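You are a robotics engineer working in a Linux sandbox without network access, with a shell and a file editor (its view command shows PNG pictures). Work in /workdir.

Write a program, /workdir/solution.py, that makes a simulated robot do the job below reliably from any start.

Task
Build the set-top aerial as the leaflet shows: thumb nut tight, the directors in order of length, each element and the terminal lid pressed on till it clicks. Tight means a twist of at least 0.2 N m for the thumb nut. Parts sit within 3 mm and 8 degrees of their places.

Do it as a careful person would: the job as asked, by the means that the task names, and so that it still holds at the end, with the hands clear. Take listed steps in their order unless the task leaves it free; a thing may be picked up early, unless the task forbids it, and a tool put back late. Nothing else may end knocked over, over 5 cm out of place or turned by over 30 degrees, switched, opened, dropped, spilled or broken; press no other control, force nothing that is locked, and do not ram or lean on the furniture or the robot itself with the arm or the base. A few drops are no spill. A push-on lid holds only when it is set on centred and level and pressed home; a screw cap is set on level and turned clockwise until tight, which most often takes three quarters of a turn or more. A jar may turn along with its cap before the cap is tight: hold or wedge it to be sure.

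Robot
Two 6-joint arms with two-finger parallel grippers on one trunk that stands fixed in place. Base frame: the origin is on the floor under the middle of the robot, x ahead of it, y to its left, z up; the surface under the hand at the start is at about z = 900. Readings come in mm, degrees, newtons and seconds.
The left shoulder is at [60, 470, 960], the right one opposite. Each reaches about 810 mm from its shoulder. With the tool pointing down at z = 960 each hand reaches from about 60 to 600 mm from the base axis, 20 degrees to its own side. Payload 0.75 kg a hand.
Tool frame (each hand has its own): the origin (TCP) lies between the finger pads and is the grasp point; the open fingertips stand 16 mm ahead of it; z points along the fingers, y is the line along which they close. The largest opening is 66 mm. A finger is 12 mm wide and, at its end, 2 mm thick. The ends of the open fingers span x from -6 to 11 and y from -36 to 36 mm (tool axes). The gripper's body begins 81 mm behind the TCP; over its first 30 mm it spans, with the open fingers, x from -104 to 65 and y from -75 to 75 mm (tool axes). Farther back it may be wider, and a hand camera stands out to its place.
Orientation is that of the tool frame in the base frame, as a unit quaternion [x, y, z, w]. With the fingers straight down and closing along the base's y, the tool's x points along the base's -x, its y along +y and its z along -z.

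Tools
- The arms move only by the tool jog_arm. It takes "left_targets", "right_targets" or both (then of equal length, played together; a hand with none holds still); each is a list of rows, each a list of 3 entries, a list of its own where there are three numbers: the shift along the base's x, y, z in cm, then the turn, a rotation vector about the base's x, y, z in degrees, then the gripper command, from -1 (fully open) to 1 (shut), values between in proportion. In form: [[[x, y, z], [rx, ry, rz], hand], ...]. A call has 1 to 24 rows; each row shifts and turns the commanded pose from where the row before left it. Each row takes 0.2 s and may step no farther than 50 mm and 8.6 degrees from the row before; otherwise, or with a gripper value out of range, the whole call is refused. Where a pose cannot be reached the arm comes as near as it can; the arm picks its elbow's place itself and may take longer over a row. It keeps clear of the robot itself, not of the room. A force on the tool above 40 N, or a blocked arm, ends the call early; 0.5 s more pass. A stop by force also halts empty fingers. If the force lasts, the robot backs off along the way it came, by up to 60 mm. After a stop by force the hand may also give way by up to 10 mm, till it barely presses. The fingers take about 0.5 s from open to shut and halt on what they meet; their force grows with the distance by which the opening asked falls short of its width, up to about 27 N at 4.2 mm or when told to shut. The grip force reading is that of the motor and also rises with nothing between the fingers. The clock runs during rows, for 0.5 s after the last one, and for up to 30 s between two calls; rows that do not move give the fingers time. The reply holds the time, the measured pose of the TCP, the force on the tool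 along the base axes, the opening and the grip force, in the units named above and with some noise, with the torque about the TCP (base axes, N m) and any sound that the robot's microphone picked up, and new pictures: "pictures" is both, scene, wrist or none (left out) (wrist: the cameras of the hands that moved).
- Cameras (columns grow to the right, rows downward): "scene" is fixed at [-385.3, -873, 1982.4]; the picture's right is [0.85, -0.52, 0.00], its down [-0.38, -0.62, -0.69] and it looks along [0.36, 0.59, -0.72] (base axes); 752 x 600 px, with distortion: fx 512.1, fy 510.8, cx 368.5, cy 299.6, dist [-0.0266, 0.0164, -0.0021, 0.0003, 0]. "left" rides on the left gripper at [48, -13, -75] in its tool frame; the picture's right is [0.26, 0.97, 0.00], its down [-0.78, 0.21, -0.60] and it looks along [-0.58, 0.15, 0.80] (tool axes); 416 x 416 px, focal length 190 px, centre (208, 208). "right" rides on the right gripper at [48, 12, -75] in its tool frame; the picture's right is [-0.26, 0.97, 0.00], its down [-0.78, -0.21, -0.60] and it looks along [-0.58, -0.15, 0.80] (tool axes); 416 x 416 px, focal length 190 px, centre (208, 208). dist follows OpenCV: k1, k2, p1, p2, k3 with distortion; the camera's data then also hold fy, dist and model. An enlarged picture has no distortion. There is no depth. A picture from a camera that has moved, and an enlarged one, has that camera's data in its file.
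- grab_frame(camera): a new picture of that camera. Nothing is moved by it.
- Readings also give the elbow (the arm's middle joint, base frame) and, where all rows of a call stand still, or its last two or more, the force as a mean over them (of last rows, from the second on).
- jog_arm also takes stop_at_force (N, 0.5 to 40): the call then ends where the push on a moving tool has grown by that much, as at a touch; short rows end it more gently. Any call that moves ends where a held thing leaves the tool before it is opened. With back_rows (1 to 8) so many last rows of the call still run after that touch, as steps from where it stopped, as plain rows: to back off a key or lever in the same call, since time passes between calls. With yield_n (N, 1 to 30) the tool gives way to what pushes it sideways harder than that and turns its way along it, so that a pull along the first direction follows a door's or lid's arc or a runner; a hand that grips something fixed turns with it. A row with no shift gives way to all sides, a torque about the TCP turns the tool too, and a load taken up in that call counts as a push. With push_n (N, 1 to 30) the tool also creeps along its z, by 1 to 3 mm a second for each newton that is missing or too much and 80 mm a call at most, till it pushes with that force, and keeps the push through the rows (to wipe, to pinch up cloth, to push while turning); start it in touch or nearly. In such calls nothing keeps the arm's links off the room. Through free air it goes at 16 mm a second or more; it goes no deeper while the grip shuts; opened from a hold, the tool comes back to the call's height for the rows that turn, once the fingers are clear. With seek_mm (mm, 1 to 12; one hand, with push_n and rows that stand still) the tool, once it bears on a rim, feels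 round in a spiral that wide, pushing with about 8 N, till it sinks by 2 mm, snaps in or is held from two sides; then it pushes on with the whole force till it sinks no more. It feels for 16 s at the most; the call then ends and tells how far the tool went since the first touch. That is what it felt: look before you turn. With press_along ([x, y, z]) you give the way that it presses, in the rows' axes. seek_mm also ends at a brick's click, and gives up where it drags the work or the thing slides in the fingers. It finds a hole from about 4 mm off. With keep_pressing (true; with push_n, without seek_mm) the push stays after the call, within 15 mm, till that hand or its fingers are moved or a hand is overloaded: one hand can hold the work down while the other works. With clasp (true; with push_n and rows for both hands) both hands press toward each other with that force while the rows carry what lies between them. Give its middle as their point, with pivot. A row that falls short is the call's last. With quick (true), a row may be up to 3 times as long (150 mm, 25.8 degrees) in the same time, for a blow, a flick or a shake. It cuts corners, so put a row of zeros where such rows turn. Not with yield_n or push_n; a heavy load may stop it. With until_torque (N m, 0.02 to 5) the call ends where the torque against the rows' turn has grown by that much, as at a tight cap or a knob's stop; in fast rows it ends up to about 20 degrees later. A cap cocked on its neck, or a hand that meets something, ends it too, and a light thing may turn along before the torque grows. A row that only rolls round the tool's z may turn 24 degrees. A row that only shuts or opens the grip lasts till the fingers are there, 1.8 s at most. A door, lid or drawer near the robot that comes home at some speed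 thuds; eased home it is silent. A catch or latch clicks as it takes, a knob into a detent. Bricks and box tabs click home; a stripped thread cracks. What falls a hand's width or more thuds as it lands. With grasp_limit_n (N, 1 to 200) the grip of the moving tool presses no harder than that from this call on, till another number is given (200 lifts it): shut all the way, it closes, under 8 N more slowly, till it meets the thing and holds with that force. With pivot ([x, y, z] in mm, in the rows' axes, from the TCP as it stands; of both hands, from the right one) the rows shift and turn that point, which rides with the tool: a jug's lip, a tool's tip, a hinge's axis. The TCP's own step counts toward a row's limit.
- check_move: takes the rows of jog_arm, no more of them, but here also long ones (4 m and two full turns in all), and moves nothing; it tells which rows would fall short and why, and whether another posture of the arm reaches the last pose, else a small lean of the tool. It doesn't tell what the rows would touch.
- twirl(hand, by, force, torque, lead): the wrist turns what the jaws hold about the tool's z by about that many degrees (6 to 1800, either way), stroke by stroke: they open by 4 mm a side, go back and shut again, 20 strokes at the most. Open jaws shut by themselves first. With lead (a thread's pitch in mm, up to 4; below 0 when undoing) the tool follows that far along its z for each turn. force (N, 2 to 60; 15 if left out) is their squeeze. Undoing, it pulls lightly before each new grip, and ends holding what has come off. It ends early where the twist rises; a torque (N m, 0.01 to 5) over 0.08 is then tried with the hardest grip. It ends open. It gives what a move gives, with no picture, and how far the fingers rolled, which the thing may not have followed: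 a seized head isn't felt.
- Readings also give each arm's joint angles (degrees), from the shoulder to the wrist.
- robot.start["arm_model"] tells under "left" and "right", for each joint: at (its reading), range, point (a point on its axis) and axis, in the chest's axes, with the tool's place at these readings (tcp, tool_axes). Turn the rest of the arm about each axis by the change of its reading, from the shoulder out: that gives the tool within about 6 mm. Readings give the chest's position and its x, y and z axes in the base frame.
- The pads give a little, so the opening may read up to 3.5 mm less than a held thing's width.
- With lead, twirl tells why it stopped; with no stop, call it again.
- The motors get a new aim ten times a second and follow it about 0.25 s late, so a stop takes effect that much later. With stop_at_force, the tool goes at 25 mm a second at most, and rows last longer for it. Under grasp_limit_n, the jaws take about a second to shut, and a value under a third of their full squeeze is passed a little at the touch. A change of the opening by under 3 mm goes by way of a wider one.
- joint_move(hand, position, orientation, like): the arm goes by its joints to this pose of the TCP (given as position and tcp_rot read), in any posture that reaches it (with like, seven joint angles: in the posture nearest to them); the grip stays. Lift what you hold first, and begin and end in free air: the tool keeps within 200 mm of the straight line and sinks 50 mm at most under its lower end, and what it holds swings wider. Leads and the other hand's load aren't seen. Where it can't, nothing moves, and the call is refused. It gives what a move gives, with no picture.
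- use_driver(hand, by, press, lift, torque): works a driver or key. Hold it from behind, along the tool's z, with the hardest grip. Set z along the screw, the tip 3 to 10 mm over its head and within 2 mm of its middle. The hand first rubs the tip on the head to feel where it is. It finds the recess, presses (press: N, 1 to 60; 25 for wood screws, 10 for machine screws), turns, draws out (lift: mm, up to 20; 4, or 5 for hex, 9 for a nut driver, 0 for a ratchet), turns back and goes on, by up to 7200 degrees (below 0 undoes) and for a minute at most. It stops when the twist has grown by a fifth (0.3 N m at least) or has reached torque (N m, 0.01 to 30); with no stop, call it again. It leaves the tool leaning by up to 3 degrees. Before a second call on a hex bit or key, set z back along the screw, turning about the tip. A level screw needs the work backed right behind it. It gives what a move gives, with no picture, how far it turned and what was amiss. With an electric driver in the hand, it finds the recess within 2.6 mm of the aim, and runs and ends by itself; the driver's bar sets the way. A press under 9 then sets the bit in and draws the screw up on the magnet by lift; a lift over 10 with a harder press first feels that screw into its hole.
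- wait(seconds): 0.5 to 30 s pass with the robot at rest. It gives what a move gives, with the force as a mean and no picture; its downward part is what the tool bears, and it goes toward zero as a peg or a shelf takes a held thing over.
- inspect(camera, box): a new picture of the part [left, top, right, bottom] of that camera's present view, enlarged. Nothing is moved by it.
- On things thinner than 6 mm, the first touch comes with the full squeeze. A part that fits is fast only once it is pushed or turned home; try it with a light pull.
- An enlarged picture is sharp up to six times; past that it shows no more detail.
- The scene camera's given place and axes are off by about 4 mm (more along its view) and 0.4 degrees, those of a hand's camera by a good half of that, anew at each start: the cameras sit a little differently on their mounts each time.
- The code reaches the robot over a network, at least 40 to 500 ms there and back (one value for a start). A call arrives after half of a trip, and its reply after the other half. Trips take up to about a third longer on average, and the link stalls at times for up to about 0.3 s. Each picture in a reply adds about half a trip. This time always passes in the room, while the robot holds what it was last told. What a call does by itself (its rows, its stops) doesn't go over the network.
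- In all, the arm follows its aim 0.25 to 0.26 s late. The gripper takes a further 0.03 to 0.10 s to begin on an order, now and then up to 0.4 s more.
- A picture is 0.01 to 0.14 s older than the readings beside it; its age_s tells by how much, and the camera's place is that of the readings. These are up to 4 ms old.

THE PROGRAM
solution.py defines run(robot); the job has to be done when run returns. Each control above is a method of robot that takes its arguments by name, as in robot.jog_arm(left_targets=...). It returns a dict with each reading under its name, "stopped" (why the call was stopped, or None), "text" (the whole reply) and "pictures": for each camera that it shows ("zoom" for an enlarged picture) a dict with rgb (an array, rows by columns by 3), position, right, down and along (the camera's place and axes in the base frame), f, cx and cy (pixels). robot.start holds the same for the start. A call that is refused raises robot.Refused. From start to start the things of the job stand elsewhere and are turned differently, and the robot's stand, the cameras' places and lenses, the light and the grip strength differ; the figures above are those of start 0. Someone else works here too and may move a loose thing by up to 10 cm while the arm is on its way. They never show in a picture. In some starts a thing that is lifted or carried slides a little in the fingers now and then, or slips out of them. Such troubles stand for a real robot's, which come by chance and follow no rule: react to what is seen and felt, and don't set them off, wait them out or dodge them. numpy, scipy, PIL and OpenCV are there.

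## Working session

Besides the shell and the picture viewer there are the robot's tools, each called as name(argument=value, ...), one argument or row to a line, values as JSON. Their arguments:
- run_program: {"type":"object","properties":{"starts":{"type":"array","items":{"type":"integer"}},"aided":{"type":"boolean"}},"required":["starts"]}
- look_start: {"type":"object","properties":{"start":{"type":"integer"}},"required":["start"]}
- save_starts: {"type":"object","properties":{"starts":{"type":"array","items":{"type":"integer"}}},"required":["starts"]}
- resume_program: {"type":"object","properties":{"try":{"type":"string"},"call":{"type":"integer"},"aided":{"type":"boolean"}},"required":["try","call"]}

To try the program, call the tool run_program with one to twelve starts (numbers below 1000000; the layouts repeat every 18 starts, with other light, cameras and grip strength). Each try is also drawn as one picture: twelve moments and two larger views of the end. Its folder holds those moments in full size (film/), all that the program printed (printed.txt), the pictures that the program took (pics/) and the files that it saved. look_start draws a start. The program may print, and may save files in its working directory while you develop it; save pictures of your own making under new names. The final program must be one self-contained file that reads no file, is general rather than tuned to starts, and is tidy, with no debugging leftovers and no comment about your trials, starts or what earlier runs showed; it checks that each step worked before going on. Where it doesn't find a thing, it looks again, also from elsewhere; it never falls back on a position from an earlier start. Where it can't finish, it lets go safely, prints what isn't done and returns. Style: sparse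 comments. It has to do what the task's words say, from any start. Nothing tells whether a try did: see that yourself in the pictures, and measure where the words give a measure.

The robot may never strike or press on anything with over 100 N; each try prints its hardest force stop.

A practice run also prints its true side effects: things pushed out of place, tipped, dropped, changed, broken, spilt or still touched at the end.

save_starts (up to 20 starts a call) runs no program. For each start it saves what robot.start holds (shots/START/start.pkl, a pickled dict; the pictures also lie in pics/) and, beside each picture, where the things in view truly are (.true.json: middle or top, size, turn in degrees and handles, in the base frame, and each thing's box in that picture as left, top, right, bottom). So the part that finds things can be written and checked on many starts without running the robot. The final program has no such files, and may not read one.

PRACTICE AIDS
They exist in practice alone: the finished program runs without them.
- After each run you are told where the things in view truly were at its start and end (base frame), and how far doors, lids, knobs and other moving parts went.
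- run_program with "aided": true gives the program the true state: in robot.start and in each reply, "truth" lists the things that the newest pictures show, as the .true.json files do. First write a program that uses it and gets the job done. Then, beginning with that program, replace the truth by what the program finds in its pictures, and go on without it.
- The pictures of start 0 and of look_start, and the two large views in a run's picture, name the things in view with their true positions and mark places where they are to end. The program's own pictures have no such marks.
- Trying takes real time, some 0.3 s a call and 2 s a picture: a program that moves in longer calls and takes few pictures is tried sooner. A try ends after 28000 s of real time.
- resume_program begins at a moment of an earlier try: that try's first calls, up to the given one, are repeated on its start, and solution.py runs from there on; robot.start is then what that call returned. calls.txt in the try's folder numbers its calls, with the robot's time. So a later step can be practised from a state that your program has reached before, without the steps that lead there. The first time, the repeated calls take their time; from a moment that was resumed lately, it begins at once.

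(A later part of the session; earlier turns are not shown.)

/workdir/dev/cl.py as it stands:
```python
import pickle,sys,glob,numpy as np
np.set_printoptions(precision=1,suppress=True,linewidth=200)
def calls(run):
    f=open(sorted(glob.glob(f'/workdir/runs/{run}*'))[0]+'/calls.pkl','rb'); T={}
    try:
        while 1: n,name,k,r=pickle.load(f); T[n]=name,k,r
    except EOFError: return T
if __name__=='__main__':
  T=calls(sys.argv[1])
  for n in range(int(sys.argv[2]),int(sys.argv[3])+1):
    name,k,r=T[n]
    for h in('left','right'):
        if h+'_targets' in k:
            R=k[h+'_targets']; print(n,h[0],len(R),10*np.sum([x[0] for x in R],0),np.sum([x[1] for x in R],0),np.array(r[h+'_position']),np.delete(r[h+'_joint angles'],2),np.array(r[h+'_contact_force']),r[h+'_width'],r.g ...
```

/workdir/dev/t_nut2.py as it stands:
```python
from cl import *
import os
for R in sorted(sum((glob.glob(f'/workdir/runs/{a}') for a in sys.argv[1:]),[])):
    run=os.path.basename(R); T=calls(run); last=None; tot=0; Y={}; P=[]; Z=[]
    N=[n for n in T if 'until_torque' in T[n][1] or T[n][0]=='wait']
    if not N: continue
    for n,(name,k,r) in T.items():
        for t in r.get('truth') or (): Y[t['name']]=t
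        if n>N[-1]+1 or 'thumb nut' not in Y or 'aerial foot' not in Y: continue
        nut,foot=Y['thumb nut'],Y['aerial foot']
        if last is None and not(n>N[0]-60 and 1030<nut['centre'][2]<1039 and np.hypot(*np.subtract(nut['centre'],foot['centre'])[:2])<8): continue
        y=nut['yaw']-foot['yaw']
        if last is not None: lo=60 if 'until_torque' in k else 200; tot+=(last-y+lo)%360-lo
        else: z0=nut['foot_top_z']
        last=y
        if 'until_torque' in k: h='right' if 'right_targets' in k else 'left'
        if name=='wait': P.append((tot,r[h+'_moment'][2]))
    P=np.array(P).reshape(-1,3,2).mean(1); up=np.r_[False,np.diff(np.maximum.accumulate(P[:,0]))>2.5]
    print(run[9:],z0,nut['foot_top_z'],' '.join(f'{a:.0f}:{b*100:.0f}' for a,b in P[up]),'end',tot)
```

run_program(
  starts=[1822,212,1800,138,146,206,131,1824,1825,1827,1828,1829],
  aided=true,
)

```text
start 1822: the program ran to its end; ended at 2082 s after 977 calls; force stops 0; side effects: none; picture: runs/048_start1822/film.png
truly, at the start (base frame, mm): aerial foot middle [455.0, -132.0, 923.0], turned 176.0 degrees; mast middle [461.0, -329.0, 963.0], turned -87.0 degrees; boom middle [274.0, -101.0, 907.0], turned -90.0 degrees; thumb nut middle [474.0, -271.0, 907.0], turned -20.0 degrees; reflector middle [405.0, -550.0, 954.0], turned -90.0 degrees; dipole middle [383.0, -466.0, 924.0], turned 89.0 degrees; director middle [420.0, 220.0, 926.0], turned -90.0 degrees; director middle [420.0, 328.0, 926.0], turned -90.0 degrees; director middle [420.0, 148.0, 926.0], turned -90.0 degrees; director middle [277.0, 206.0, 911.0], turned -14.0 degrees; director middle [458.0, 104.0, 919.0], turned -98.0 degrees; director middle [402.0, 424.0, 911.0], turned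 66.0 degrees; director middle [307.0, 31.0, 911.0], turned -55.0 degrees; terminal lid middle [408.0, -399.0, 916.0], turned 180.0 degrees; director board middle [420.0, 220.0, 912.0], turned -90.0 degrees; flat screwdriver middle [677.0, 287.0, 912.0], turned 32.0 degrees
truly, at the end (base frame, mm): aerial foot middle [373.0, -95.0, 923.0], turned 95.0 degrees; mast middle [373.0, -95.0, 975.0], turned -85.0 degrees; boom middle [368.0, -46.0, 1015.0], turned 95.0 degrees; thumb nut middle [373.0, -95.0, 1030.0], turned -107.0 degrees; reflector middle [386.0, -255.0, 1054.0], turned -85.0 degrees; dipole middle [381.0, -193.0, 1030.0], turned -85.0 degrees; director middle [376.0, -137.0, 1026.0], turned 94.0 degrees; director middle [369.0, -54.0, 1025.0], turned -86.0 degrees; director middle [365.0, -10.0, 1025.0], turned 93.0 degrees; director middle [362.0, 34.0, 1025.0], turned 96.0 degrees; director middle [358.0, 78.0, 1025.0], turned -83.0 degrees; director middle [354.0, 122.0, 1025.0], turned -84.0 degrees; director middle [350.0, 165.0, 1025.0], turned -84.0 degrees; terminal lid middle [381.0, -193.0, 1047.0], turned 96.0 degrees; fittings board middle [405.0, -470.0, 915.0], turned -90.0 degrees; director board middle [420.0, 220.0, 912.0], turned -90.0 degrees
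4 prints: the lid sits badly in the fingers. | the left arm does not reach. | the orange slipped out of the fingers. | The aerial is built; the thumb nut took a twist of 0.33 N m.
calls 977 real 2846 cpu 245 mem 319

start 212: the program ran to its end; ended at 2023 s after 930 calls; force stops 0; side effects: none; picture: runs/048_start212/film.png
truly, at the start (base frame, mm): aerial foot middle [496.0, -175.0, 923.0], turned -17.0 degrees; mast middle [387.0, -321.0, 963.0], turned -17.0 degrees; boom middle [328.0, -99.0, 907.0], turned -90.0 degrees; thumb nut middle [484.0, -304.0, 907.0], turned -93.0 degrees; reflector middle [455.0, -550.0, 954.0], turned -90.0 degrees; dipole middle [428.0, -506.0, 924.0], turned 89.0 degrees; director middle [310.0, 178.0, 912.0], turned -173.0 degrees; director middle [464.0, 325.0, 926.0], turned -89.0 degrees; director middle [496.0, 203.0, 919.0], turned 89.0 degrees; director middle [465.0, 253.0, 926.0], turned -89.0 degrees; director middle [504.0, 35.0, 911.0], turned 166.0 degrees; director middle [416.0, 385.0, 911.0], turned -92.0 degrees; director middle [439.0, 8.0, 911.0], turned -9.0 degrees; terminal lid middle [452.0, -617.0, 908.0], turned 7.0 degrees; director board middle [465.0, 217.0, 912.0], turned -89.0 degrees; fittings board middle [455.0, -470.0, 915.0], turned -90.0 degrees
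truly, at the end (base frame, mm): aerial foot middle [429.0, -147.0, 923.0], turned -83.0 degrees; mast middle [429.0, -147.0, 975.0], turned 97.0 degrees; boom middle [423.0, -98.0, 1015.0], turned 97.0 degrees; thumb nut middle [429.0, -147.0, 1030.0], turned -171.0 degrees; reflector middle [449.0, -307.0, 1054.0], turned -85.0 degrees; dipole middle [441.0, -245.0, 1030.0], turned -82.0 degrees; director middle [434.0, -190.0, 1026.0], turned 98.0 degrees; director middle [424.0, -106.0, 1026.0], turned 97.0 degrees; director middle [418.0, -63.0, 1026.0], turned -83.0 degrees; director middle [413.0, -19.0, 1025.0], turned -82.0 degrees; director middle [407.0, 25.0, 1025.0], turned -82.0 degrees; director middle [401.0, 68.0, 1025.0], turned 98.0 degrees; director middle [396.0, 111.0, 1025.0], turned 98.0 degrees; terminal lid middle [441.0, -245.0, 1047.0], turned 97.0 degrees; fittings board middle [455.0, -470.0, 915.0], turned -90.0 degrees; director board middle [466.0, 217.0, 912.0], turned -89.0 degrees
6 prints: no free spot for the boom. | the blue is not where it was. | The aerial is built; the thumb nut took a twist of 0.30 N m.
calls 930 real 2717 cpu 318 mem 315

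start 1800: the program ran to its end; ended at 1801 s after 830 calls; force stops 0; side effects: none; picture: runs/048_start1800/film.png
truly, at the start (base frame, mm): aerial foot middle [491.0, -126.0, 923.0], turned -93.0 degrees; mast middle [380.0, -294.0, 963.0], turned 172.0 degrees; boom middle [275.0, -155.0, 907.0], turned -90.0 degrees; thumb nut middle [404.0, -381.0, 907.0], turned 74.0 degrees; reflector middle [405.0, -600.0, 954.0], turned -90.0 degrees; dipole middle [482.0, -547.0, 923.0], turned -95.0 degrees; director middle [425.0, 161.0, 926.0], turned -86.0 degrees; director middle [417.0, 269.0, 926.0], turned -86.0 degrees; director middle [484.0, 90.0, 919.0], turned -85.0 degrees; director middle [422.0, 197.0, 926.0], turned -86.0 degrees; director middle [281.0, 69.0, 926.0], turned 3.0 degrees; director middle [420.0, 233.0, 926.0], turned -86.0 degrees; director middle [243.0, 50.0, 911.0], turned -177.0 degrees; terminal lid middle [397.0, -667.0, 908.0], turned 173.0 degrees; director board middle [425.0, 161.0, 912.0], turned -86.0 degrees; fittings board middle [405.0, -520.0, 915.0], turned -90.0 degrees
truly, at the end (base frame, mm): aerial foot middle [406.0, -109.0, 923.0], turned -107.0 degrees; mast middle [406.0, -109.0, 975.0], turned -107.0 degrees; boom middle [421.0, -61.0, 1015.0], turned 73.0 degrees; thumb nut middle [406.0, -109.0, 1030.0], turned 13.0 degrees; reflector middle [358.0, -261.0, 1054.0], turned 72.0 degrees; dipole middle [376.0, -202.0, 1030.0], turned 72.0 degrees; director middle [393.0, -148.0, 1026.0], turned 73.0 degrees; director middle [418.0, -68.0, 1026.0], turned 71.0 degrees; director middle [431.0, -26.0, 1026.0], turned -107.0 degrees; director middle [445.0, 16.0, 1025.0],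 turned -108.0 degrees; director middle [458.0, 58.0, 1025.0], turned 71.0 degrees; director middle [471.0, 100.0, 1025.0], turned -107.0 degrees; director middle [484.0, 141.0, 1025.0], turned -107.0 degrees; terminal lid middle [376.0, -202.0, 1047.0], turned -108.0 degrees; fittings board middle [404.0, -520.0, 915.0], turned -90.0 degrees; director board middle [424.0, 162.0, 912.0], turned -86.0 degrees
1 prints: The aerial is built; the thumb nut took a twist of 0.30 N m.
calls 830 real 2505 cpu 209 mem 315

start 138: the program ran to its end; ended at 1591 s after 769 calls; force stops 0; side effects: none; picture: runs/048_start138/film.png
truly, at the start (base frame, mm): aerial foot middle [518.0, -104.0, 923.0], turned 118.0 degrees; mast middle [497.0, -310.0, 971.0], turned -94.0 degrees; boom middle [328.0, 32.0, 907.0], turned -92.0 degrees; thumb nut middle [450.0, -310.0, 915.0], turned -90.0 degrees; reflector middle [455.0, -450.0, 954.0], turned -90.0 degrees; dipole middle [455.0, -390.0, 930.0], turned -90.0 degrees; director middle [477.0, 332.0, 926.0], turned -93.0 degrees; director middle [416.0, 486.0, 911.0], turned -109.0 degrees; director middle [474.0, 260.0, 926.0], turned -93.0 degrees; director middle [406.0, 162.0, 912.0], turned -155.0 degrees; director middle [281.0, 179.0, 911.0], turned -170.0 degrees; director middle [481.0, 404.0, 926.0], turned -93.0 degrees; director middle [533.0, 158.0, 911.0], turned 90.0 degrees; terminal lid middle [357.0, -283.0, 916.0], turned 152.0 degrees; director board middle [477.0, 332.0, 912.0], turned -93.0 degrees; fittings board middle [455.0, -370.0, 915.0], turned -90.0 degrees
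truly, at the end (base frame, mm): aerial foot middle [413.0, -119.0, 923.0], turned 88.0 degrees; mast middle [413.0, -120.0, 975.0], turned -92.0 degrees; boom middle [415.0, -70.0, 1015.0], turned 87.0 degrees; thumb nut middle [413.0, -120.0, 1030.0], turned -116.0 degrees; reflector middle [405.0, -280.0, 1054.0], turned -93.0 degrees; dipole middle [408.0, -218.0, 1030.0], turned 87.0 degrees; director middle [411.0, -162.0, 1026.0], turned 87.0 degrees; director middle [414.0, -78.0, 1025.0], turned 87.0 degrees; director middle [416.0, -34.0, 1025.0], turned -93.0 degrees; director middle [418.0, 10.0, 1025.0], turned -93.0 degrees; director middle [420.0, 54.0, 1025.0], turned -94.0 degrees; director middle [422.0, 98.0, 1025.0], turned 88.0 degrees; director middle [424.0, 141.0, 1025.0], turned 88.0 degrees; terminal lid middle [408.0, -218.0, 1047.0], turned 87.0 degrees; lid middle [490.0, -605.0, 1110.0], turned -90.0 degrees; fittings board middle [455.0, -370.0, 915.0], turned -90.0 degrees
1 prints: The aerial is built; the thumb nut took a twist of 0.27 N m.
calls 769 real 2374 cpu 203 mem 317

start 146: the program ran to its end; ended at 1913 s after 887 calls; force stops 0; side effects: none; picture: runs/048_start146/film.png
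truly, at the start (base frame, mm): aerial foot middle [532.0, 41.0, 923.0], turned -103.0 degrees; mast middle [517.0, -136.0, 963.0], turned 33.0 degrees; boom middle [285.0, 43.0, 907.0], turned -89.0 degrees; thumb nut middle [306.0, -306.0, 909.0], turned 94.0 degrees; reflector middle [455.0, -400.0, 954.0], turned -90.0 degrees; dipole middle [455.0, -340.0, 930.0], turned -90.0 degrees; director middle [350.0, 44.0, 911.0], turned 161.0 degrees; director middle [405.0, 537.0, 911.0], turned -156.0 degrees; director middle [468.0, 284.0, 926.0], turned -86.0 degrees; director middle [461.0, 392.0, 926.0], turned -86.0 degrees; director middle [471.0, 248.0, 926.0], turned -86.0 degrees; director middle [459.0, 427.0, 926.0], turned -86.0 degrees; director middle [349.0, 233.0, 911.0], turned 175.0 degrees; terminal lid middle [316.0, -232.0, 916.0], turned 176.0 degrees; director board middle [464.0, 356.0, 912.0], turned -86.0 degrees; fittings board middle [455.0, -320.0, 915.0], turned -90.0 degrees
truly, at the end (base frame, mm): aerial foot middle [369.0, 83.0, 923.0], turned -89.0 degrees; mast middle [369.0, 83.0, 975.0], turned 91.0 degrees; boom middle [368.0, 133.0, 1015.0], turned 91.0 degrees; thumb nut middle [369.0, 83.0, 1030.0], turned -109.0 degrees; reflector middle [371.0, -77.0, 1054.0], turned -90.0 degrees; dipole middle [370.0, -15.0, 1030.0], turned -89.0 degrees; director middle [369.0, 41.0, 1026.0], turned -89.0 degrees; director middle [368.0, 125.0, 1026.0], turned 91.0 degrees; director middle [367.0, 169.0, 1025.0], turned 91.0 degrees; director middle [366.0, 213.0, 1025.0], turned 91.0 degrees; director middle [366.0, 257.0, 1025.0], turned 91.0 degrees; director middle [365.0, 301.0, 1025.0], turned -89.0 degrees; director middle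 [364.0, 344.0, 1025.0], turned -89.0 degrees; terminal lid middle [370.0, -15.0, 1047.0], turned -89.0 degrees; lid middle [490.0, -555.0, 1110.0], turned -90.0 degrees; enamel mug middle [370.0, -555.0, 940.0], turned -180.0 degrees
1 prints: The aerial is built; the thumb nut took a twist of 0.32 N m.
calls 887 real 2671 cpu 412 mem 316

start 206: the program ran to its end; ended at 1727 s after 759 calls; force stops 0; side effects: none; picture: runs/048_start206/film.png
truly, at the start (base frame, mm): aerial foot middle [561.0, -184.0, 923.0], turned 95.0 degrees; mast middle [375.0, -510.0, 971.0], turned 114.0 degrees; boom middle [366.0, -134.0, 907.0], turned -91.0 degrees; thumb nut middle [592.0, -361.0, 907.0], turned -84.0 degrees; reflector middle [497.0, -589.0, 954.0], turned -88.0 degrees; dipole middle [405.0, -242.0, 915.0], turned -160.0 degrees; director middle [520.0, 170.0, 926.0], turned -90.0 degrees; director middle [520.0, 278.0, 926.0], turned -90.0 degrees; director middle [520.0, 98.0, 926.0], turned -90.0 degrees; director middle [471.0, 355.0, 911.0], turned 110.0 degrees; director middle [440.0, 52.0, 919.0], turned -98.0 degrees; director middle [520.0, 242.0, 926.0], turned -90.0 degrees; director middle [520.0, 134.0, 926.0], turned -90.0 degrees; terminal lid middle [458.0, -511.0, 916.0], turned -118.0 degrees; enamel mug middle [420.0, -755.0, 940.0], turned -180.0 degrees; kettle lid middle [428.0, -905.0, 1037.0], turned 180.0 degrees
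truly, at the end (base frame, mm): aerial foot middle [454.0, -247.0, 923.0], turned 94.0 degrees; mast middle [453.0, -247.0, 975.0], turned -86.0 degrees; boom middle [451.0, -198.0, 1015.0], turned 93.0 degrees; thumb nut middle [453.0, -247.0, 1030.0], turned -87.0 degrees; reflector middle [463.0, -407.0, 1054.0], turned -86.0 degrees; dipole middle [459.0, -345.0, 1030.0], turned -87.0 degrees; director middle [456.0, -289.0, 1026.0], turned 93.0 degrees; director middle [451.0, -206.0, 1026.0], turned 93.0 degrees; director middle [448.0, -162.0, 1025.0], turned 92.0 degrees; director middle [446.0, -118.0, 1025.0], turned -88.0 degrees; director middle [443.0, -74.0, 1025.0], turned 92.0 degrees; director middle [441.0, -30.0, 1025.0], turned -86.0 degrees; director middle [438.0, 13.0, 1025.0], turned -87.0 degrees; terminal lid middle [459.0, -345.0, 1047.0], turned 93.0 degrees; fittings board middle [493.0, -509.0, 915.0], turned -88.0 degrees; director board middle [521.0, 170.0, 912.0], turned -90.0 degrees
1 prints: The aerial is built; the thumb nut took a twist of 0.26 N m.
calls 759 real 2415 cpu 207 mem 317

start 131: the program ran to its end; ended at 1644 s after 819 calls; force stops 0; side effects: none; picture: runs/048_start131/film.png
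truly, at the start (base frame, mm): aerial foot middle [583.0, -43.0, 923.0], turned -114.0 degrees; mast middle [451.0, -293.0, 971.0], turned -1.0 degrees; boom middle [361.0, 115.0, 907.0], turned -87.0 degrees; thumb nut middle [386.0, -303.0, 911.0], turned 143.0 degrees; reflector middle [529.0, -434.0, 954.0], turned -92.0 degrees; dipole middle [531.0, -374.0, 930.0], turned -92.0 degrees; director middle [530.0, 346.0, 926.0], turned -89.0 degrees; director middle [543.0, 152.0, 912.0], turned 108.0 degrees; director middle [504.0, 296.0, 919.0], turned -86.0 degrees; director middle [529.0, 382.0, 926.0], turned -89.0 degrees; director middle [533.0, 238.0, 926.0], turned -89.0 degrees; director middle [494.0, 503.0, 913.0], turned 40.0 degrees; director middle [338.0, 118.0, 909.0], turned -168.0 degrees; terminal lid middle [515.0, -285.0, 916.0], turned 47.0 degrees; director board middle [530.0, 346.0, 912.0], turned -89.0 degrees; fittings board middle [532.0, -354.0, 915.0], turned -92.0 degrees
truly, at the end (base frame, mm): aerial foot middle [482.0, -195.0, 923.0], turned -177.0 degrees; mast middle [482.0, -194.0, 975.0], turned 3.0 degrees; boom middle [432.0, -196.0, 1015.0], turned -178.0 degrees; thumb nut middle [482.0, -194.0, 1030.0], turned -30.0 degrees; reflector middle [642.0, -189.0, 1054.0], turned 1.0 degrees; dipole middle [580.0, -191.0, 1030.0], turned 2.0 degrees; director middle [524.0, -193.0, 1026.0], turned -179.0 degrees; director middle [440.0, -196.0, 1025.0], turned 2.0 degrees; director middle [396.0, -197.0, 1025.0], turned 1.0 degrees; director middle [352.0, -198.0, 1025.0], turned -179.0 degrees; director middle [308.0, -200.0, 1025.0], turned -178.0 degrees; director middle [264.0, -201.0, 1025.0], turned -178.0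 degrees; director middle [221.0, -202.0, 1025.0], turned -179.0 degrees; terminal lid middle [580.0, -191.0, 1047.0], turned 2.0 degrees; lid middle [540.0, -605.0, 1110.0], turned -90.0 degrees; director board middle [530.0, 347.0, 912.0], turned -89.0 degrees
5 prints: no free spot for the boom. | The aerial is built; the thumb nut took a twist of 0.24 N m.
calls 819 real 2479 cpu 316 mem 317

start 1824: the program ran to its end; ended at 1432 s after 738 calls; force stops 0; side effects: none; picture: runs/048_start1824/film.png
truly, at the start (base frame, mm): aerial foot middle [489.0, 177.0, 923.0], turned -84.0 degrees; mast middle [398.0, -209.0, 971.0], turned -24.0 degrees; boom middle [275.0, 145.0, 907.0], turned -90.0 degrees; thumb nut middle [487.0, -364.0, 907.0], turned -13.0 degrees; reflector middle [405.0, -300.0, 954.0], turned -90.0 degrees; dipole middle [307.0, -65.0, 916.0], turned -30.0 degrees; director middle [427.0, 477.0, 926.0], turned -86.0 degrees; director middle [375.0, 617.0, 911.0], turned -67.0 degrees; director middle [255.0, 283.0, 911.0], turned -3.0 degrees; director middle [425.0, 513.0, 926.0], turned -86.0 degrees; director middle [339.0, 292.0, 911.0], turned -162.0 degrees; director middle [422.0, 549.0, 926.0], turned -86.0 degrees; director middle [338.0, 412.0, 919.0], turned -81.0 degrees; terminal lid middle [475.0, -47.0, 908.0], turned 63.0 degrees; lid middle [440.0, -455.0, 1110.0], turned -90.0 degrees; kettle lid middle [328.0, -605.0, 1037.0], turned 180.0 degrees
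truly, at the end (base frame, mm): aerial foot middle [367.0, 90.0, 923.0], turned -96.0 degrees; mast middle [367.0, 89.0, 975.0], turned 85.0 degrees; boom middle [373.0, 139.0, 1015.0], turned 84.0 degrees; thumb nut middle [367.0, 89.0, 1030.0], turned 108.0 degrees; reflector middle [350.0, -70.0, 1054.0], turned 84.0 degrees; dipole middle [356.0, -8.0, 1030.0], turned -97.0 degrees; director middle [363.0, 48.0, 1026.0], turned 84.0 degrees; director middle [372.0, 131.0, 1025.0], turned -97.0 degrees; director middle [377.0, 175.0, 1025.0], turned 83.0 degrees; director middle [381.0, 219.0, 1025.0], turned -96.0 degrees; director middle [386.0, 262.0, 1025.0], turned -96.0 degrees; director middle [391.0, 306.0, 1025.0], turned -96.0 degrees; director middle [396.0, 349.0, 1025.0], turned -97.0 degrees; terminal lid middle [356.0, -8.0, 1047.0], turned 83.0 degrees; enamel mug middle [320.0, -455.0, 940.0], turned -180.0 degrees; water bottle middle [440.0, -455.0, 1006.0], turned -90.0 degrees
1 prints: The aerial is built; the thumb nut took a twist of 0.32 N m.
calls 738 real 2137 cpu 207 mem 334

start 1825: the program ran to its end; ended at 1777 s after 778 calls; force stops 0; side effects: none; picture: runs/048_start1825/film.png
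truly, at the start (base frame, mm): aerial foot middle [487.0, -80.0, 923.0], turned 89.0 degrees; mast middle [387.0, -614.0, 963.0], turned 172.0 degrees; boom middle [275.0, -105.0, 907.0], turned -90.0 degrees; thumb nut middle [447.0, -262.0, 907.0], turned 73.0 degrees; reflector middle [405.0, -550.0, 954.0], turned -90.0 degrees; dipole middle [336.0, -208.0, 915.0], turned -2.0 degrees; director middle [420.0, 220.0, 926.0], turned -90.0 degrees; director middle [420.0, 328.0, 926.0], turned -90.0 degrees; director middle [297.0, 171.0, 911.0], turned -5.0 degrees; director middle [376.0, 414.0, 911.0], turned -95.0 degrees; director middle [489.0, 136.0, 920.0], turned 98.0 degrees; director middle [420.0, 292.0, 926.0], turned -90.0 degrees; director middle [297.0, 30.0, 911.0], turned 95.0 degrees; terminal lid middle [405.0, -320.0, 908.0], turned -114.0 degrees; director board middle [420.0, 220.0, 912.0], turned -90.0 degrees; flat screwdriver middle [677.0, 287.0, 912.0], turned 32.0 degrees
truly, at the end (base frame, mm): aerial foot middle [370.0, -98.0, 923.0], turned 80.0 degrees; mast middle [370.0, -98.0, 975.0], turned -100.0 degrees; boom middle [379.0, -49.0, 1015.0], turned 80.0 degrees; thumb nut middle [370.0, -98.0, 1030.0], turned -24.0 degrees; reflector middle [341.0, -256.0, 1054.0], turned -100.0 degrees; dipole middle [352.0, -195.0, 1030.0], turned -101.0 degrees; director middle [362.0, -140.0, 1026.0], turned 79.0 degrees; director middle [377.0, -57.0, 1025.0], turned 80.0 degrees; director middle [385.0, -14.0, 1025.0], turned 80.0 degrees; director middle [393.0, 30.0, 1025.0], turned 80.0 degrees; director middle [400.0, 73.0, 1025.0], turned -100.0 degrees; director middle [408.0, 116.0, 1025.0], turned 81.0 degrees; director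 middle [416.0, 159.0, 1025.0], turned 80.0 degrees; terminal lid middle [352.0, -195.0, 1047.0], turned -100.0 degrees; fittings board middle [405.0, -470.0, 915.0], turned -90.0 degrees; director board middle [419.0, 222.0, 912.0], turned -90.0 degrees
1 prints: The aerial is built; the thumb nut took a twist of 0.40 N m.
calls 778 real 2349 cpu 221 mem 320

start 1827: the program ran to its end; ended at 2269 s after 1026 calls; force stops 0; side effects: ae green on the floor; picture: runs/048_start1827/film.png
truly, at the start (base frame, mm): aerial foot middle [507.0, -6.0, 923.0], turned -89.0 degrees; mast middle [393.0, -212.0, 963.0], turned 23.0 degrees; boom middle [326.0, 33.0, 907.0], turned -88.0 degrees; thumb nut middle [306.0, -269.0, 909.0], turned -23.0 degrees; reflector middle [455.0, -450.0, 954.0], turned -90.0 degrees; dipole middle [455.0, -390.0, 930.0], turned -90.0 degrees; director middle [492.0, 322.0, 926.0], turned -88.0 degrees; director middle [424.0, 468.0, 911.0], turned -171.0 degrees; director middle [495.0, 250.0, 926.0], turned -88.0 degrees; director middle [491.0, 358.0, 926.0], turned -88.0 degrees; director middle [496.0, 214.0, 926.0], turned -88.0 degrees; director middle [333.0, 322.0, 911.0], turned 0.0 degrees; director middle [436.0, 165.0, 911.0], turned -92.0 degrees; terminal lid middle [460.0, -178.0, 908.0], turned -109.0 degrees; director board middle [492.0, 322.0, 912.0], turned -88.0 degrees; fittings board middle [455.0, -370.0, 915.0], turned -90.0 degrees
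truly, at the end (base frame, mm): aerial foot middle [412.0, -121.0, 923.0], turned -94.0 degrees; mast middle [412.0, -120.0, 975.0], turned 86.0 degrees; boom middle [408.0, -169.0, 1017.0], turned -95.0 degrees; thumb nut middle [412.0, -119.0, 1031.0], turned -157.0 degrees; reflector middle [425.0, 41.0, 1050.0], turned 84.0 degrees; dipole middle [420.0, -21.0, 1028.0], turned 85.0 degrees; director middle [416.0, -77.0, 1025.0], turned 85.0 degrees; director middle [409.0, -160.0, 1027.0], turned -94.0 degrees; director middle [405.0, -205.0, 1027.0], turned 86.0 degrees; director middle [243.0, 561.0, 11.0], turned -134.0 degrees; director middle [497.0, 214.0, 926.0], turned -88.0 degrees; director middle [333.0, 322.0, 911.0], turned 0.0 degrees; director middle [436.0, 165.0, 911.0], turned -92.0 degrees; terminal lid middle [420.0, -20.0, 1045.0], turned -95.0 degrees; lid middle [490.0, -605.0, 1110.0], turned -90.0 degrees; fittings board middle [455.0, -370.0, 915.0], turned -90.0 degrees
4 prints: the mast slipped out of the fingers. | the fingers missed the green. | Stopped: the green is nowhere to be seen. Not done: green, blue, purple, white.
calls 1026 real 2994 cpu 347 mem 317

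start 1828: the program ran to its end; ended at 1744 s after 809 calls; force stops 0; side effects: none; picture: runs/048_start1828/film.png
truly, at the start (base frame, mm): aerial foot middle [478.0, -240.0, 923.0], turned -73.0 degrees; mast middle [288.0, -651.0, 963.0], turned 176.0 degrees; boom middle [275.0, -155.0, 907.0], turned -90.0 degrees; thumb nut middle [361.0, -435.0, 915.0], turned -146.0 degrees; reflector middle [405.0, -600.0, 954.0], turned -90.0 degrees; dipole middle [405.0, -540.0, 930.0], turned -90.0 degrees; director middle [420.0, 170.0, 926.0], turned -90.0 degrees; director middle [420.0, 278.0, 926.0], turned -90.0 degrees; director middle [499.0, 117.0, 919.0], turned 100.0 degrees; director middle [377.0, 361.0, 911.0], turned 95.0 degrees; director middle [296.0, -6.0, 911.0], turned -114.0 degrees; director middle [420.0, 242.0, 926.0], turned -90.0 degrees; director middle [434.0, 1.0, 911.0], turned 37.0 degrees; terminal lid middle [329.0, -293.0, 908.0], turned -76.0 degrees; director board middle [420.0, 170.0, 912.0], turned -90.0 degrees; fittings board middle [405.0, -520.0, 915.0], turned -90.0 degrees
truly, at the end (base frame, mm): aerial foot middle [399.0, -148.0, 923.0], turned -120.0 degrees; mast middle [399.0, -148.0, 975.0], turned -119.0 degrees; boom middle [424.0, -104.0, 1015.0], turned 60.0 degrees; thumb nut middle [399.0, -148.0, 1030.0], turned -81.0 degrees; reflector middle [320.0, -287.0, 1054.0], turned 59.0 degrees; dipole middle [351.0, -233.0, 1030.0], turned 60.0 degrees; director middle [378.0, -184.0, 1026.0], turned 60.0 degrees; director middle [420.0, -111.0, 1025.0], turned 60.0 degrees; director middle [442.0, -73.0, 1025.0], turned 61.0 degrees; director middle [463.0, -35.0, 1025.0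], turned 60.0 degrees; director middle [485.0, 3.0, 1025.0], turned -120.0 degrees; director middle [507.0, 42.0, 1025.0], turned -120.0 degrees; director middle [528.0, 79.0, 1025.0], turned 61.0 degrees; terminal lid middle [351.0, -233.0, 1047.0], turned -120.0 degrees; fittings board middle [404.0, -520.0, 915.0], turned -90.0 degrees; director board middle [420.0, 171.0, 912.0], turned -90.0 degrees
1 prints: The aerial is built; the thumb nut took a twist of 0.33 N m.
calls 809 real 2486 cpu 259 mem 315

start 1829: the program ran to its end; ended at 2361 s after 1019 calls; force stops 0; side effects: none; picture: runs/048_start1829/film.png
truly, at the start (base frame, mm): aerial foot middle [526.0, 0.0, 923.0], turned 90.0 degrees; mast middle [524.0, -528.0, 963.0], turned 125.0 degrees; boom middle [325.0, -5.0, 907.0], turned -90.0 degrees; thumb nut middle [339.0, -308.0, 909.0], turned -76.0 degrees; reflector middle [495.0, -440.0, 954.0], turned -87.0 degrees; dipole middle [492.0, -380.0, 930.0], turned -87.0 degrees; director middle [334.0, 263.0, 911.0], turned 175.0 degrees; director middle [467.0, 418.0, 926.0], turned -87.0 degrees; director middle [354.0, 62.0, 911.0], turned 141.0 degrees; director middle [471.0, 346.0, 926.0], turned -87.0 degrees; director middle [524.0, 209.0, 920.0], turned -87.0 degrees; director middle [469.0, 382.0, 926.0], turned -87.0 degrees; director middle [474.0, 274.0, 926.0], turned -87.0 degrees; terminal lid middle [442.0, -266.0, 916.0], turned 61.0 degrees; lid middle [490.0, -605.0, 1110.0], turned -90.0 degrees; enamel mug middle [370.0, -605.0, 940.0], turned -180.0 degrees
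truly, at the end (base frame, mm): aerial foot middle [358.0, -75.0, 923.0], turned 91.0 degrees; mast middle [358.0, -75.0, 975.0], turned -89.0 degrees; boom middle [357.0, -26.0, 1015.0], turned 91.0 degrees; thumb nut middle [358.0, -75.0, 1030.0], turned -29.0 degrees; reflector middle [361.0, -236.0, 1054.0], turned -89.0 degrees; dipole middle [360.0, -174.0, 1030.0], turned 91.0 degrees; director middle [359.0, -118.0, 1026.0], turned 91.0 degrees; director middle [357.0, -34.0, 1025.0], turned 91.0 degrees; director middle [356.0, 10.0, 1025.0], turned -89.0 degrees; director middle [355.0, 54.0, 1025.0], turned 90.0 degrees; director middle [355.0, 98.0, 1025.0], turned -88.0 degrees; director middle [354.0, 142.0, 1025.0], turned -89.0 degrees; director middle [353.0, 185.0, 1025.0], turned -89.0 degrees; terminal lid middle [360.0, -174.0, 1047.0], turned -89.0 degrees; lid middle [490.0, -605.0, 1110.0], turned -90.0 degrees; director board middle [474.0, 320.0, 912.0], turned -88.0 degrees
5 prints: no free spot for the boom. | The aerial is built; the thumb nut took a twist of 0.32 N m.
calls 1019 real 3128 cpu 545 mem 316
```

```bash
cd /workdir; ls runs/048_start1827; cat runs/048_start1827/printed.txt; cat dev/lg; cat dev/ov; cd dev; python t_nut2.py '048*'
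```

```text
calls.pkl
calls.txt
cases.pkl
ck_121_fit_part_mast.pkl
ck_180_fit_part_boom.pkl
ck_302_fit_part_nut.pkl
ck_337_tighten.pkl
ck_457_fit_part_reflector.pkl
ck_498_fit_part_dipole.pkl
ck_534_fit_part_lid.pkl
ck_564_fit_part_red.pkl
ck_59_set_foot.pkl
ck_629_fit_part_orange.pkl
ck_711_fit_part_yellow.pkl
ck_790_fit_part_green.pkl
film
film.png
log.txt
pics
printed.txt
rec
solution.py
start.pkl
4 prints: the mast slipped out of the fingers. | the fingers missed the green. | Stopped: the green is nowhere to be seen. Not done: green, blue, purple, white.
calls 1026 real 2994 cpu 347 mem 317
#!/bin/sh
# lg run [from] [to] [all]
R=$(ls -d /workdir/runs/$1* | tail -1)
awk -v a=${2:-0} -v b=${3:-99999} -v all=${4:-0} '/^#/{n=substr($1,2)+0} n>=a&&n<=b{ if($0~/^#/){ if(all&&$2!~/grab|insp/ || $0~/heard|the /) print } else if($0!~/^< *rest|^> *(examine|carry|persist|line_up|lower|press |close_on|review)|^< *(carry|meeting|locate|persist|fetch|grip|move_aside|clear|set_foot|line_up)/) print n,$0}' $R/log.txt | sed 's/jog_ //; s/  */ /g; s/true //; s/<([0-9, ]*)>//g' | cut -c1-170
#!/bin/sh
# overview
for r in "$@"; do R=$(ls -d /workdir/runs/$r | tail -1); echo "-- $r"; awk '/^#/{n=substr($1,2)+0; if($0~/pop/)printf "[pop %d] ",n; if($0~/thud/)printf "[thud %d] ",n} /^== /{sub("fit_part_","",$2); printf "| %s@%d ",$2,n} /^> *line_up/{printf "."} /^> *hand_over/{printf "H"} /^> *move_aside/{printf "A"} /^> *press_again/{printf "P"} /^> *find_aerial/{printf "F"} /^PRINT/{sub("PRINT ","");sub("Trying again: ","");gsub("the ",""); if($0!=l)printf " <%d %s> ",n,$0; else printf "+"; l=$0} END{print n}' $R/log.txt; done
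131 [1029.0, 1044.0] [1022.0, 1039.0] 2176:19 2181:22 2188:28 end 2187.0
138 [1029.0, 1044.0] [1022.0, 1039.0] 2177:18 2180:21 2186:30 end 2185.0
146 [1029.0, 1045.0] [1023.0, 1039.0] 2178:23 2183:30 2186:23 end 2188.0
1800 [1030.0, 1046.0] [1023.0, 1038.0] 2175:18 2179:18 2186:29 2189:34 2192:27 end 2191.0
1822 [1029.0, 1044.0] [1023.0, 1039.0] 2174:16 2179:20 2183:23 2188:35 2191:38 end 2190.0
1824 [1029.0, 1044.0] [1023.0, 1038.0] 2178:21 2184:25 2188:33 2191:36 end 2190.0
1825 [1029.0, 1044.0] [1023.0, 1038.0] 2175:17 2182:22 2187:29 2196:43 end 2195.0
1827 [1029.0, 1045.0] [1023.0, 1038.0] 2180:24 2186:29 2190:35 end 2190.0
1828 [1029.0, 1044.0] [1023.0, 1038.0] 2181:15 2188:26 2192:30 2197:36 end 2197.0
1829 [1030.0, 1046.0] [1023.0, 1039.0] 2179:16 2184:22 2189:28 2194:37 end 2194.0
206 [1030.0, 1045.0] [1022.0, 1039.0] 2178:17 2183:24 2187:29 2191:11 end 2192.0
212 [1031.0, 1046.0] [1022.0, 1039.0] 2176:17 2180:22 2184:28 2187:33 2190:31 end 2189.0
```

View /workdir/runs/048_start1827/film.png

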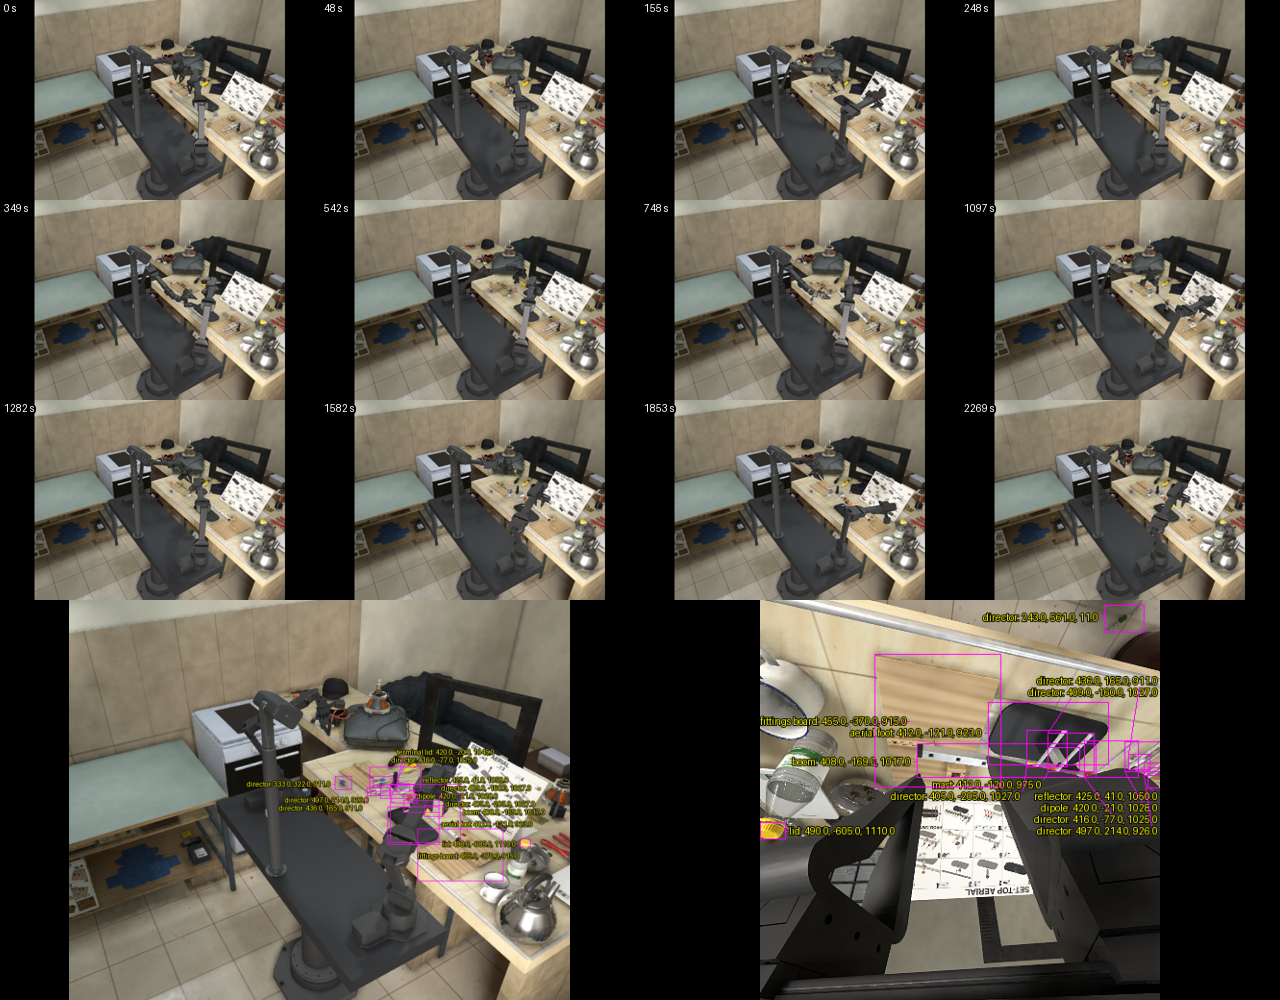

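```bash
cd /workdir; dev/ov '048_start1827' '048_start1822' '048_start1829'; dev/lg 048_start1827 788 860 1
```

```text
-- 048_start1827
| set_foot@59 AA| mast@121  <134 mast slipped out of fingers.> F.| boom@180 ....| nut@302 .| tighten@337 F| reflector@457 H.| dipole@498 .| lid@534 .| red@564 H.[pop 613] P| orange@629 H.P| yellow@711 H.P| green@790 H[pop 819]  <819 fingers missed green.> FH+[thud 857] F <1024 Stopped: green is nowhere to be seen. Not done: green, blue, purple, white.> 1026
-- 048_start1822
| set_foot@48 AA| mast@158 ..| boom@208 .| nut@279 .| tighten@313 F| reflector@446 .| dipole@475 .| lid@508 . <535 lid sits badly in fingers.> FH <554 left arm does not reach.> F.| red@606 H.| orange@657 H <671 orange slipped out of fingers.> FH.| yellow@750 H.| green@807 .P| blue@868 .| purple@900 .| white@936 . <974 The aerial is built; thumb nut took a twist of 0.33 N m.> 977
-- 048_start1829
| set_foot@89 AAA <135 no free spot for boom.> A+A+A+A| mast@182 .| boom@219 .| nut@276 ..| tighten@321 F| reflector@451 .| dipole@482 A.| lid@647 .| red@679 H.| orange@727 H.| yellow@792 .| green@822 H.P| blue@897 .| purple@924 .P| white@984 . <1017 The aerial is built; thumb nut took a twist of 0.32 N m.> 1019
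#788 R [402.2 -205.8 1038.4] F[6.5 5.0 8.6] w16.6/32.1 ['heard: snap']
788 < press yellow 15 -> True (399.5 -209.6 1022.1 y-96 t1.2) s0.63 [d[-4.5 -1.6 0.6] y84 t1.0] 
#789 R [404.2 -209.2 1039.3] F[1.1 0.5 2.4] w32.7/0.2 
#790 R [404.0 -208.7 1074.2] F[-6.2 -4.6 -4.4] w32.9/0.1 
790 == fit_part_green call 790 time 1698 real 2581 cpu 302
790 > locate green
#791 L [401.8 142.2 1099.0] F[0.2 -0.5 2.3] w20.4/0.1 
#792 L [432.7 230.7 1078.3] F[-0.1 -0.2 1.9] w20.4/0.0 
#794 L [491.2 461.2 1116.9] F[2.7 0.2 -1.6] w20.4/0.1 
795 < examine green [] -> True (487.3 357.3 925.3 y-88 t2.5) s0.73 [d[-3.8 -0.8 1.3] y-88 t0.0] 
795 > fetch green 
795 > grip left green (7.7 -43.7 14.7 y-116 t125.4) 5
#796 L [424.5 314.0 955.8] F[-0.1 0.6 3.0] w20.4/0.1 
#798 L [435.1 327.0 947.6] F[-0.1 -1.3 2.2] w20.4/0.0 
#799 L [445.7 338.3 935.8] F[-0.2 -0.3 3.4] w20.4/0.1 
#800 L [445.8 338.5 935.7] F[-1.0 -0.3 3.8] w4.3/31.7 
#801 L [446.7 338.3 964.0] F[0.8 -0.6 -4.0] w4.3/31.8 
801 > hand_over green 
#802 L [427.7 139.7 1224.2] F[3.1 -3.0 0.8] w4.3/31.7 
#803 L [403.2 -23.9 1115.2] F[-0.5 0.4 2.0] w4.3/31.8 
#805 R [385.4 -145.1 1208.0] F[1.6 1.1 -1.9] w32.9/0.1 
806 < feel green [v804 v806] -> (404.4 -52.5 1072.3 y138 t52.7) s0.26 [d[-0.3 1.5 -0.7] y-114 t88.0] 
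#807 R [396.7 -101.2 1119.2] F[3.7 6.3 1.5] w34.0/0.0 
#808 R [366.8 -80.0 1086.4] F[0.7 1.2 2.0] w34.0/0.1 
810 < feel green [v809 v810] -> (407.5 -54.9 1069.3 y137 t51.4) s0.41 [d[ 3.8 -0.8 -1.6] y-114 t88.0] 
#811 R [379.0 -74.0 1081.4] F[-10.8 -9.3 2.4] w34.0/0.1 
#812 R [381.5 -71.3 1078.1] F[-4.6 -3.9 -0.6] w34.0/0.0 
#813 R [382.4 -73.5 1078.5] F[1.8 8.0 -1.0] w34.0/0.1 
#814 R [392.6 -62.3 1077.9] F[-7.7 -5.3 3.3] w34.0/0.1 
#815 R [394.0 -60.9 1073.6] F[-4.1 2.4 3.6] w34.0/0.0 
#816 R [394.3 -62.3 1070.3] F[-0.5 8.3 0.5] w34.0/0.1 
#817 R [395.2 -63.6 1071.6] F[1.1 8.6 1.0] w22.7/32.1 
#818 R [394.9 -63.8 1070.7] F[-0.5 7.5 -1.1] w38.7/0.1 
#819 R [379.4 -92.0 1083.9] F[4.2 6.3 -1.4] w38.7/0.0 ['heard: pop']
819 ! close_on right green (0.0 6.8 17.7 y-90 t160.0) 18 :: the fingers missed the green
819 ! hand_over green  :: the fingers missed the green
819 ! fetch green  :: the fingers missed the green
819 PRINT Trying again: the fingers missed the green.
819 > withdraw 
#820 R [379.0 -92.5 1083.5] F[0.3 -1.3 0.3] w54.7/0.0 
#821 R [352.6 -110.7 1095.5] F[3.8 6.1 -0.1] w54.7/0.1 
821 > find_aerial 
#822 R [290.8 -166.0 1178.4] F[1.3 1.2 -4.3] w54.7/0.1 
#823 R [229.1 -197.6 1191.8] F[1.1 0.4 -2.7] w54.7/0.1 
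#825 R [503.6 -325.1 1092.2] F[-9.0 0.0 -3.4] w54.7/0.1 
826 < track foot [v824 v826] -> True (408.3 -121.5 901.7 y-94 t0.0) s0.47 [d[-3.7 -0.5 2.7] y-94 t0.0] 
826 < review foot -> True 
#827 R [292.4 -177.5 1219.5] F[3.2 4.8 6.2] w54.7/0.2 
#829 R [477.9 -282.4 1078.3] F[-4.5 0.5 -0.6] w54.7/0.1 
#830 R [492.2 -282.1 1005.2] F[-3.3 -0.6 1.2] w54.7/0.1 
831 < track mast [v828 v831] -> True (407.9 -122.2 914.9 y-94 t0.8) s0.44 [d[-4.4 -1.4 2.4] y86 t1.0] 
831 < review mast -> True 
#832 R [273.2 -294.4 1291.1] F[2.4 1.7 6.5] w54.7/0.1 
#834 R [424.2 -392.8 1169.3] F[-7.3 1.3 -4.7] w54.7/0.0 
#835 R [429.0 -401.2 1167.2] F[-6.7 1.6 -3.3] w54.7/0.1 
836 < track boom [v833 v836] -> True (402.8 -168.8 1011.0 y-95 t1.5) s0.48 [d[-5.2 0.4 2. ] y-95 t1.0] 
836 < review boom -> True 
836 < find_aerial -> 2s
836 > locate green
836 > fetch green 
836 > hand_over green 
#837 L [356.4 -83.1 1136.3] F[-4.4 7.5 -2.4] w4.3/32.3 
#839 R [346.4 -233.4 1191.5] F[5.0 2.1 5.5] w54.7/0.0 
#840 R [296.4 -202.3 1231.2] F[2.8 3.6 4.4] w54.7/0.1 
841 < feel green [v838 v841] -> (362.9 -115.3 1095.3 y-176 t29.5) s0.30 [d[-4.9 0.5 -2.6] y-37 t117.0] 
#842 R [365.0 -146.0 1151.4] F[-6.5 -3.7 -6.0] w33.8/0.1 
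#843 R [373.1 -142.0 1139.8] F[-6.6 -3.6 -3.8] w33.8/0.1 
845 < feel green [v844 v845] -> (366.5 -115.5 1091.7 y-176 t29.7) s0.29 [d[-1.3 0.3 -6.1] y-37 t117.0] 
#846 R [375.7 -135.1 1123.2] F[8.6 5.5 4.1] w33.8/0.1 
#847 R [373.4 -125.6 1105.9] F[0.5 0.3 3.1] w33.8/0.0 
#848 R [373.1 -125.3 1105.5] F[-1.7 -1.0 1.9] w23.9/32.1 
#849 R [373.4 -125.0 1104.8] F[-1.3 -0.4 0.8] w40.0/0.0 
#850 R [377.2 -141.6 1134.3] F[0.2 0.1 -3.6] w40.0/0.0 
850 ! close_on right green (0.0 3.2 19.5 y-90 t180.0) 18 :: the fingers missed the green
850 ! hand_over green  :: the fingers missed the green
850 ! fetch green  :: the fingers missed the green
850 PRINT Trying again: the fingers missed the green.
850 > withdraw 
850 > put_down green 
#851 L [448.0 337.7 1265.2] F[5.5 -2.3 3.0] w4.3/32.4 
#852 L [350.2 417.8 1052.5] F[6.6 -1.3 0.3] w4.3/32.1 
853 < feel green [v853] -> (349.6 415.4 998.5 y-19 t75.3) s0.23 [d[-5.8 -3.3 -2.9] y102 t106.0] 
#854 L [347.2 420.0 1038.4] F[4.9 -0.8 1.4] w4.3/32.1 
#855 L [346.9 418.7 1037.6] F[5.6 -1.0 2.3] w4.3/32.2 
#856 L [347.2 417.2 1028.5] F[-1.1 -1.5 8.9] w4.3/32.0 
#857 L [346.8 417.5 1025.3] F[-0.3 0.1 1.8] w20.4/0.0 ['heard: thud, thud']
#858 L [345.2 416.0 1059.6] F[2.0 -0.9 -3.5] w20.4/0.1 
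858 < put_down green  -> (348.6 416.5 974.2 y-20 t73.7) s0.23 [d[ 106.2 -142.2 963.4] y-134 t14.0] 
858 > find_aerial 
#859 R [415.8 -388.9 1094.7] F[6.9 -0.3 0.7] w40.0/0.1 
```

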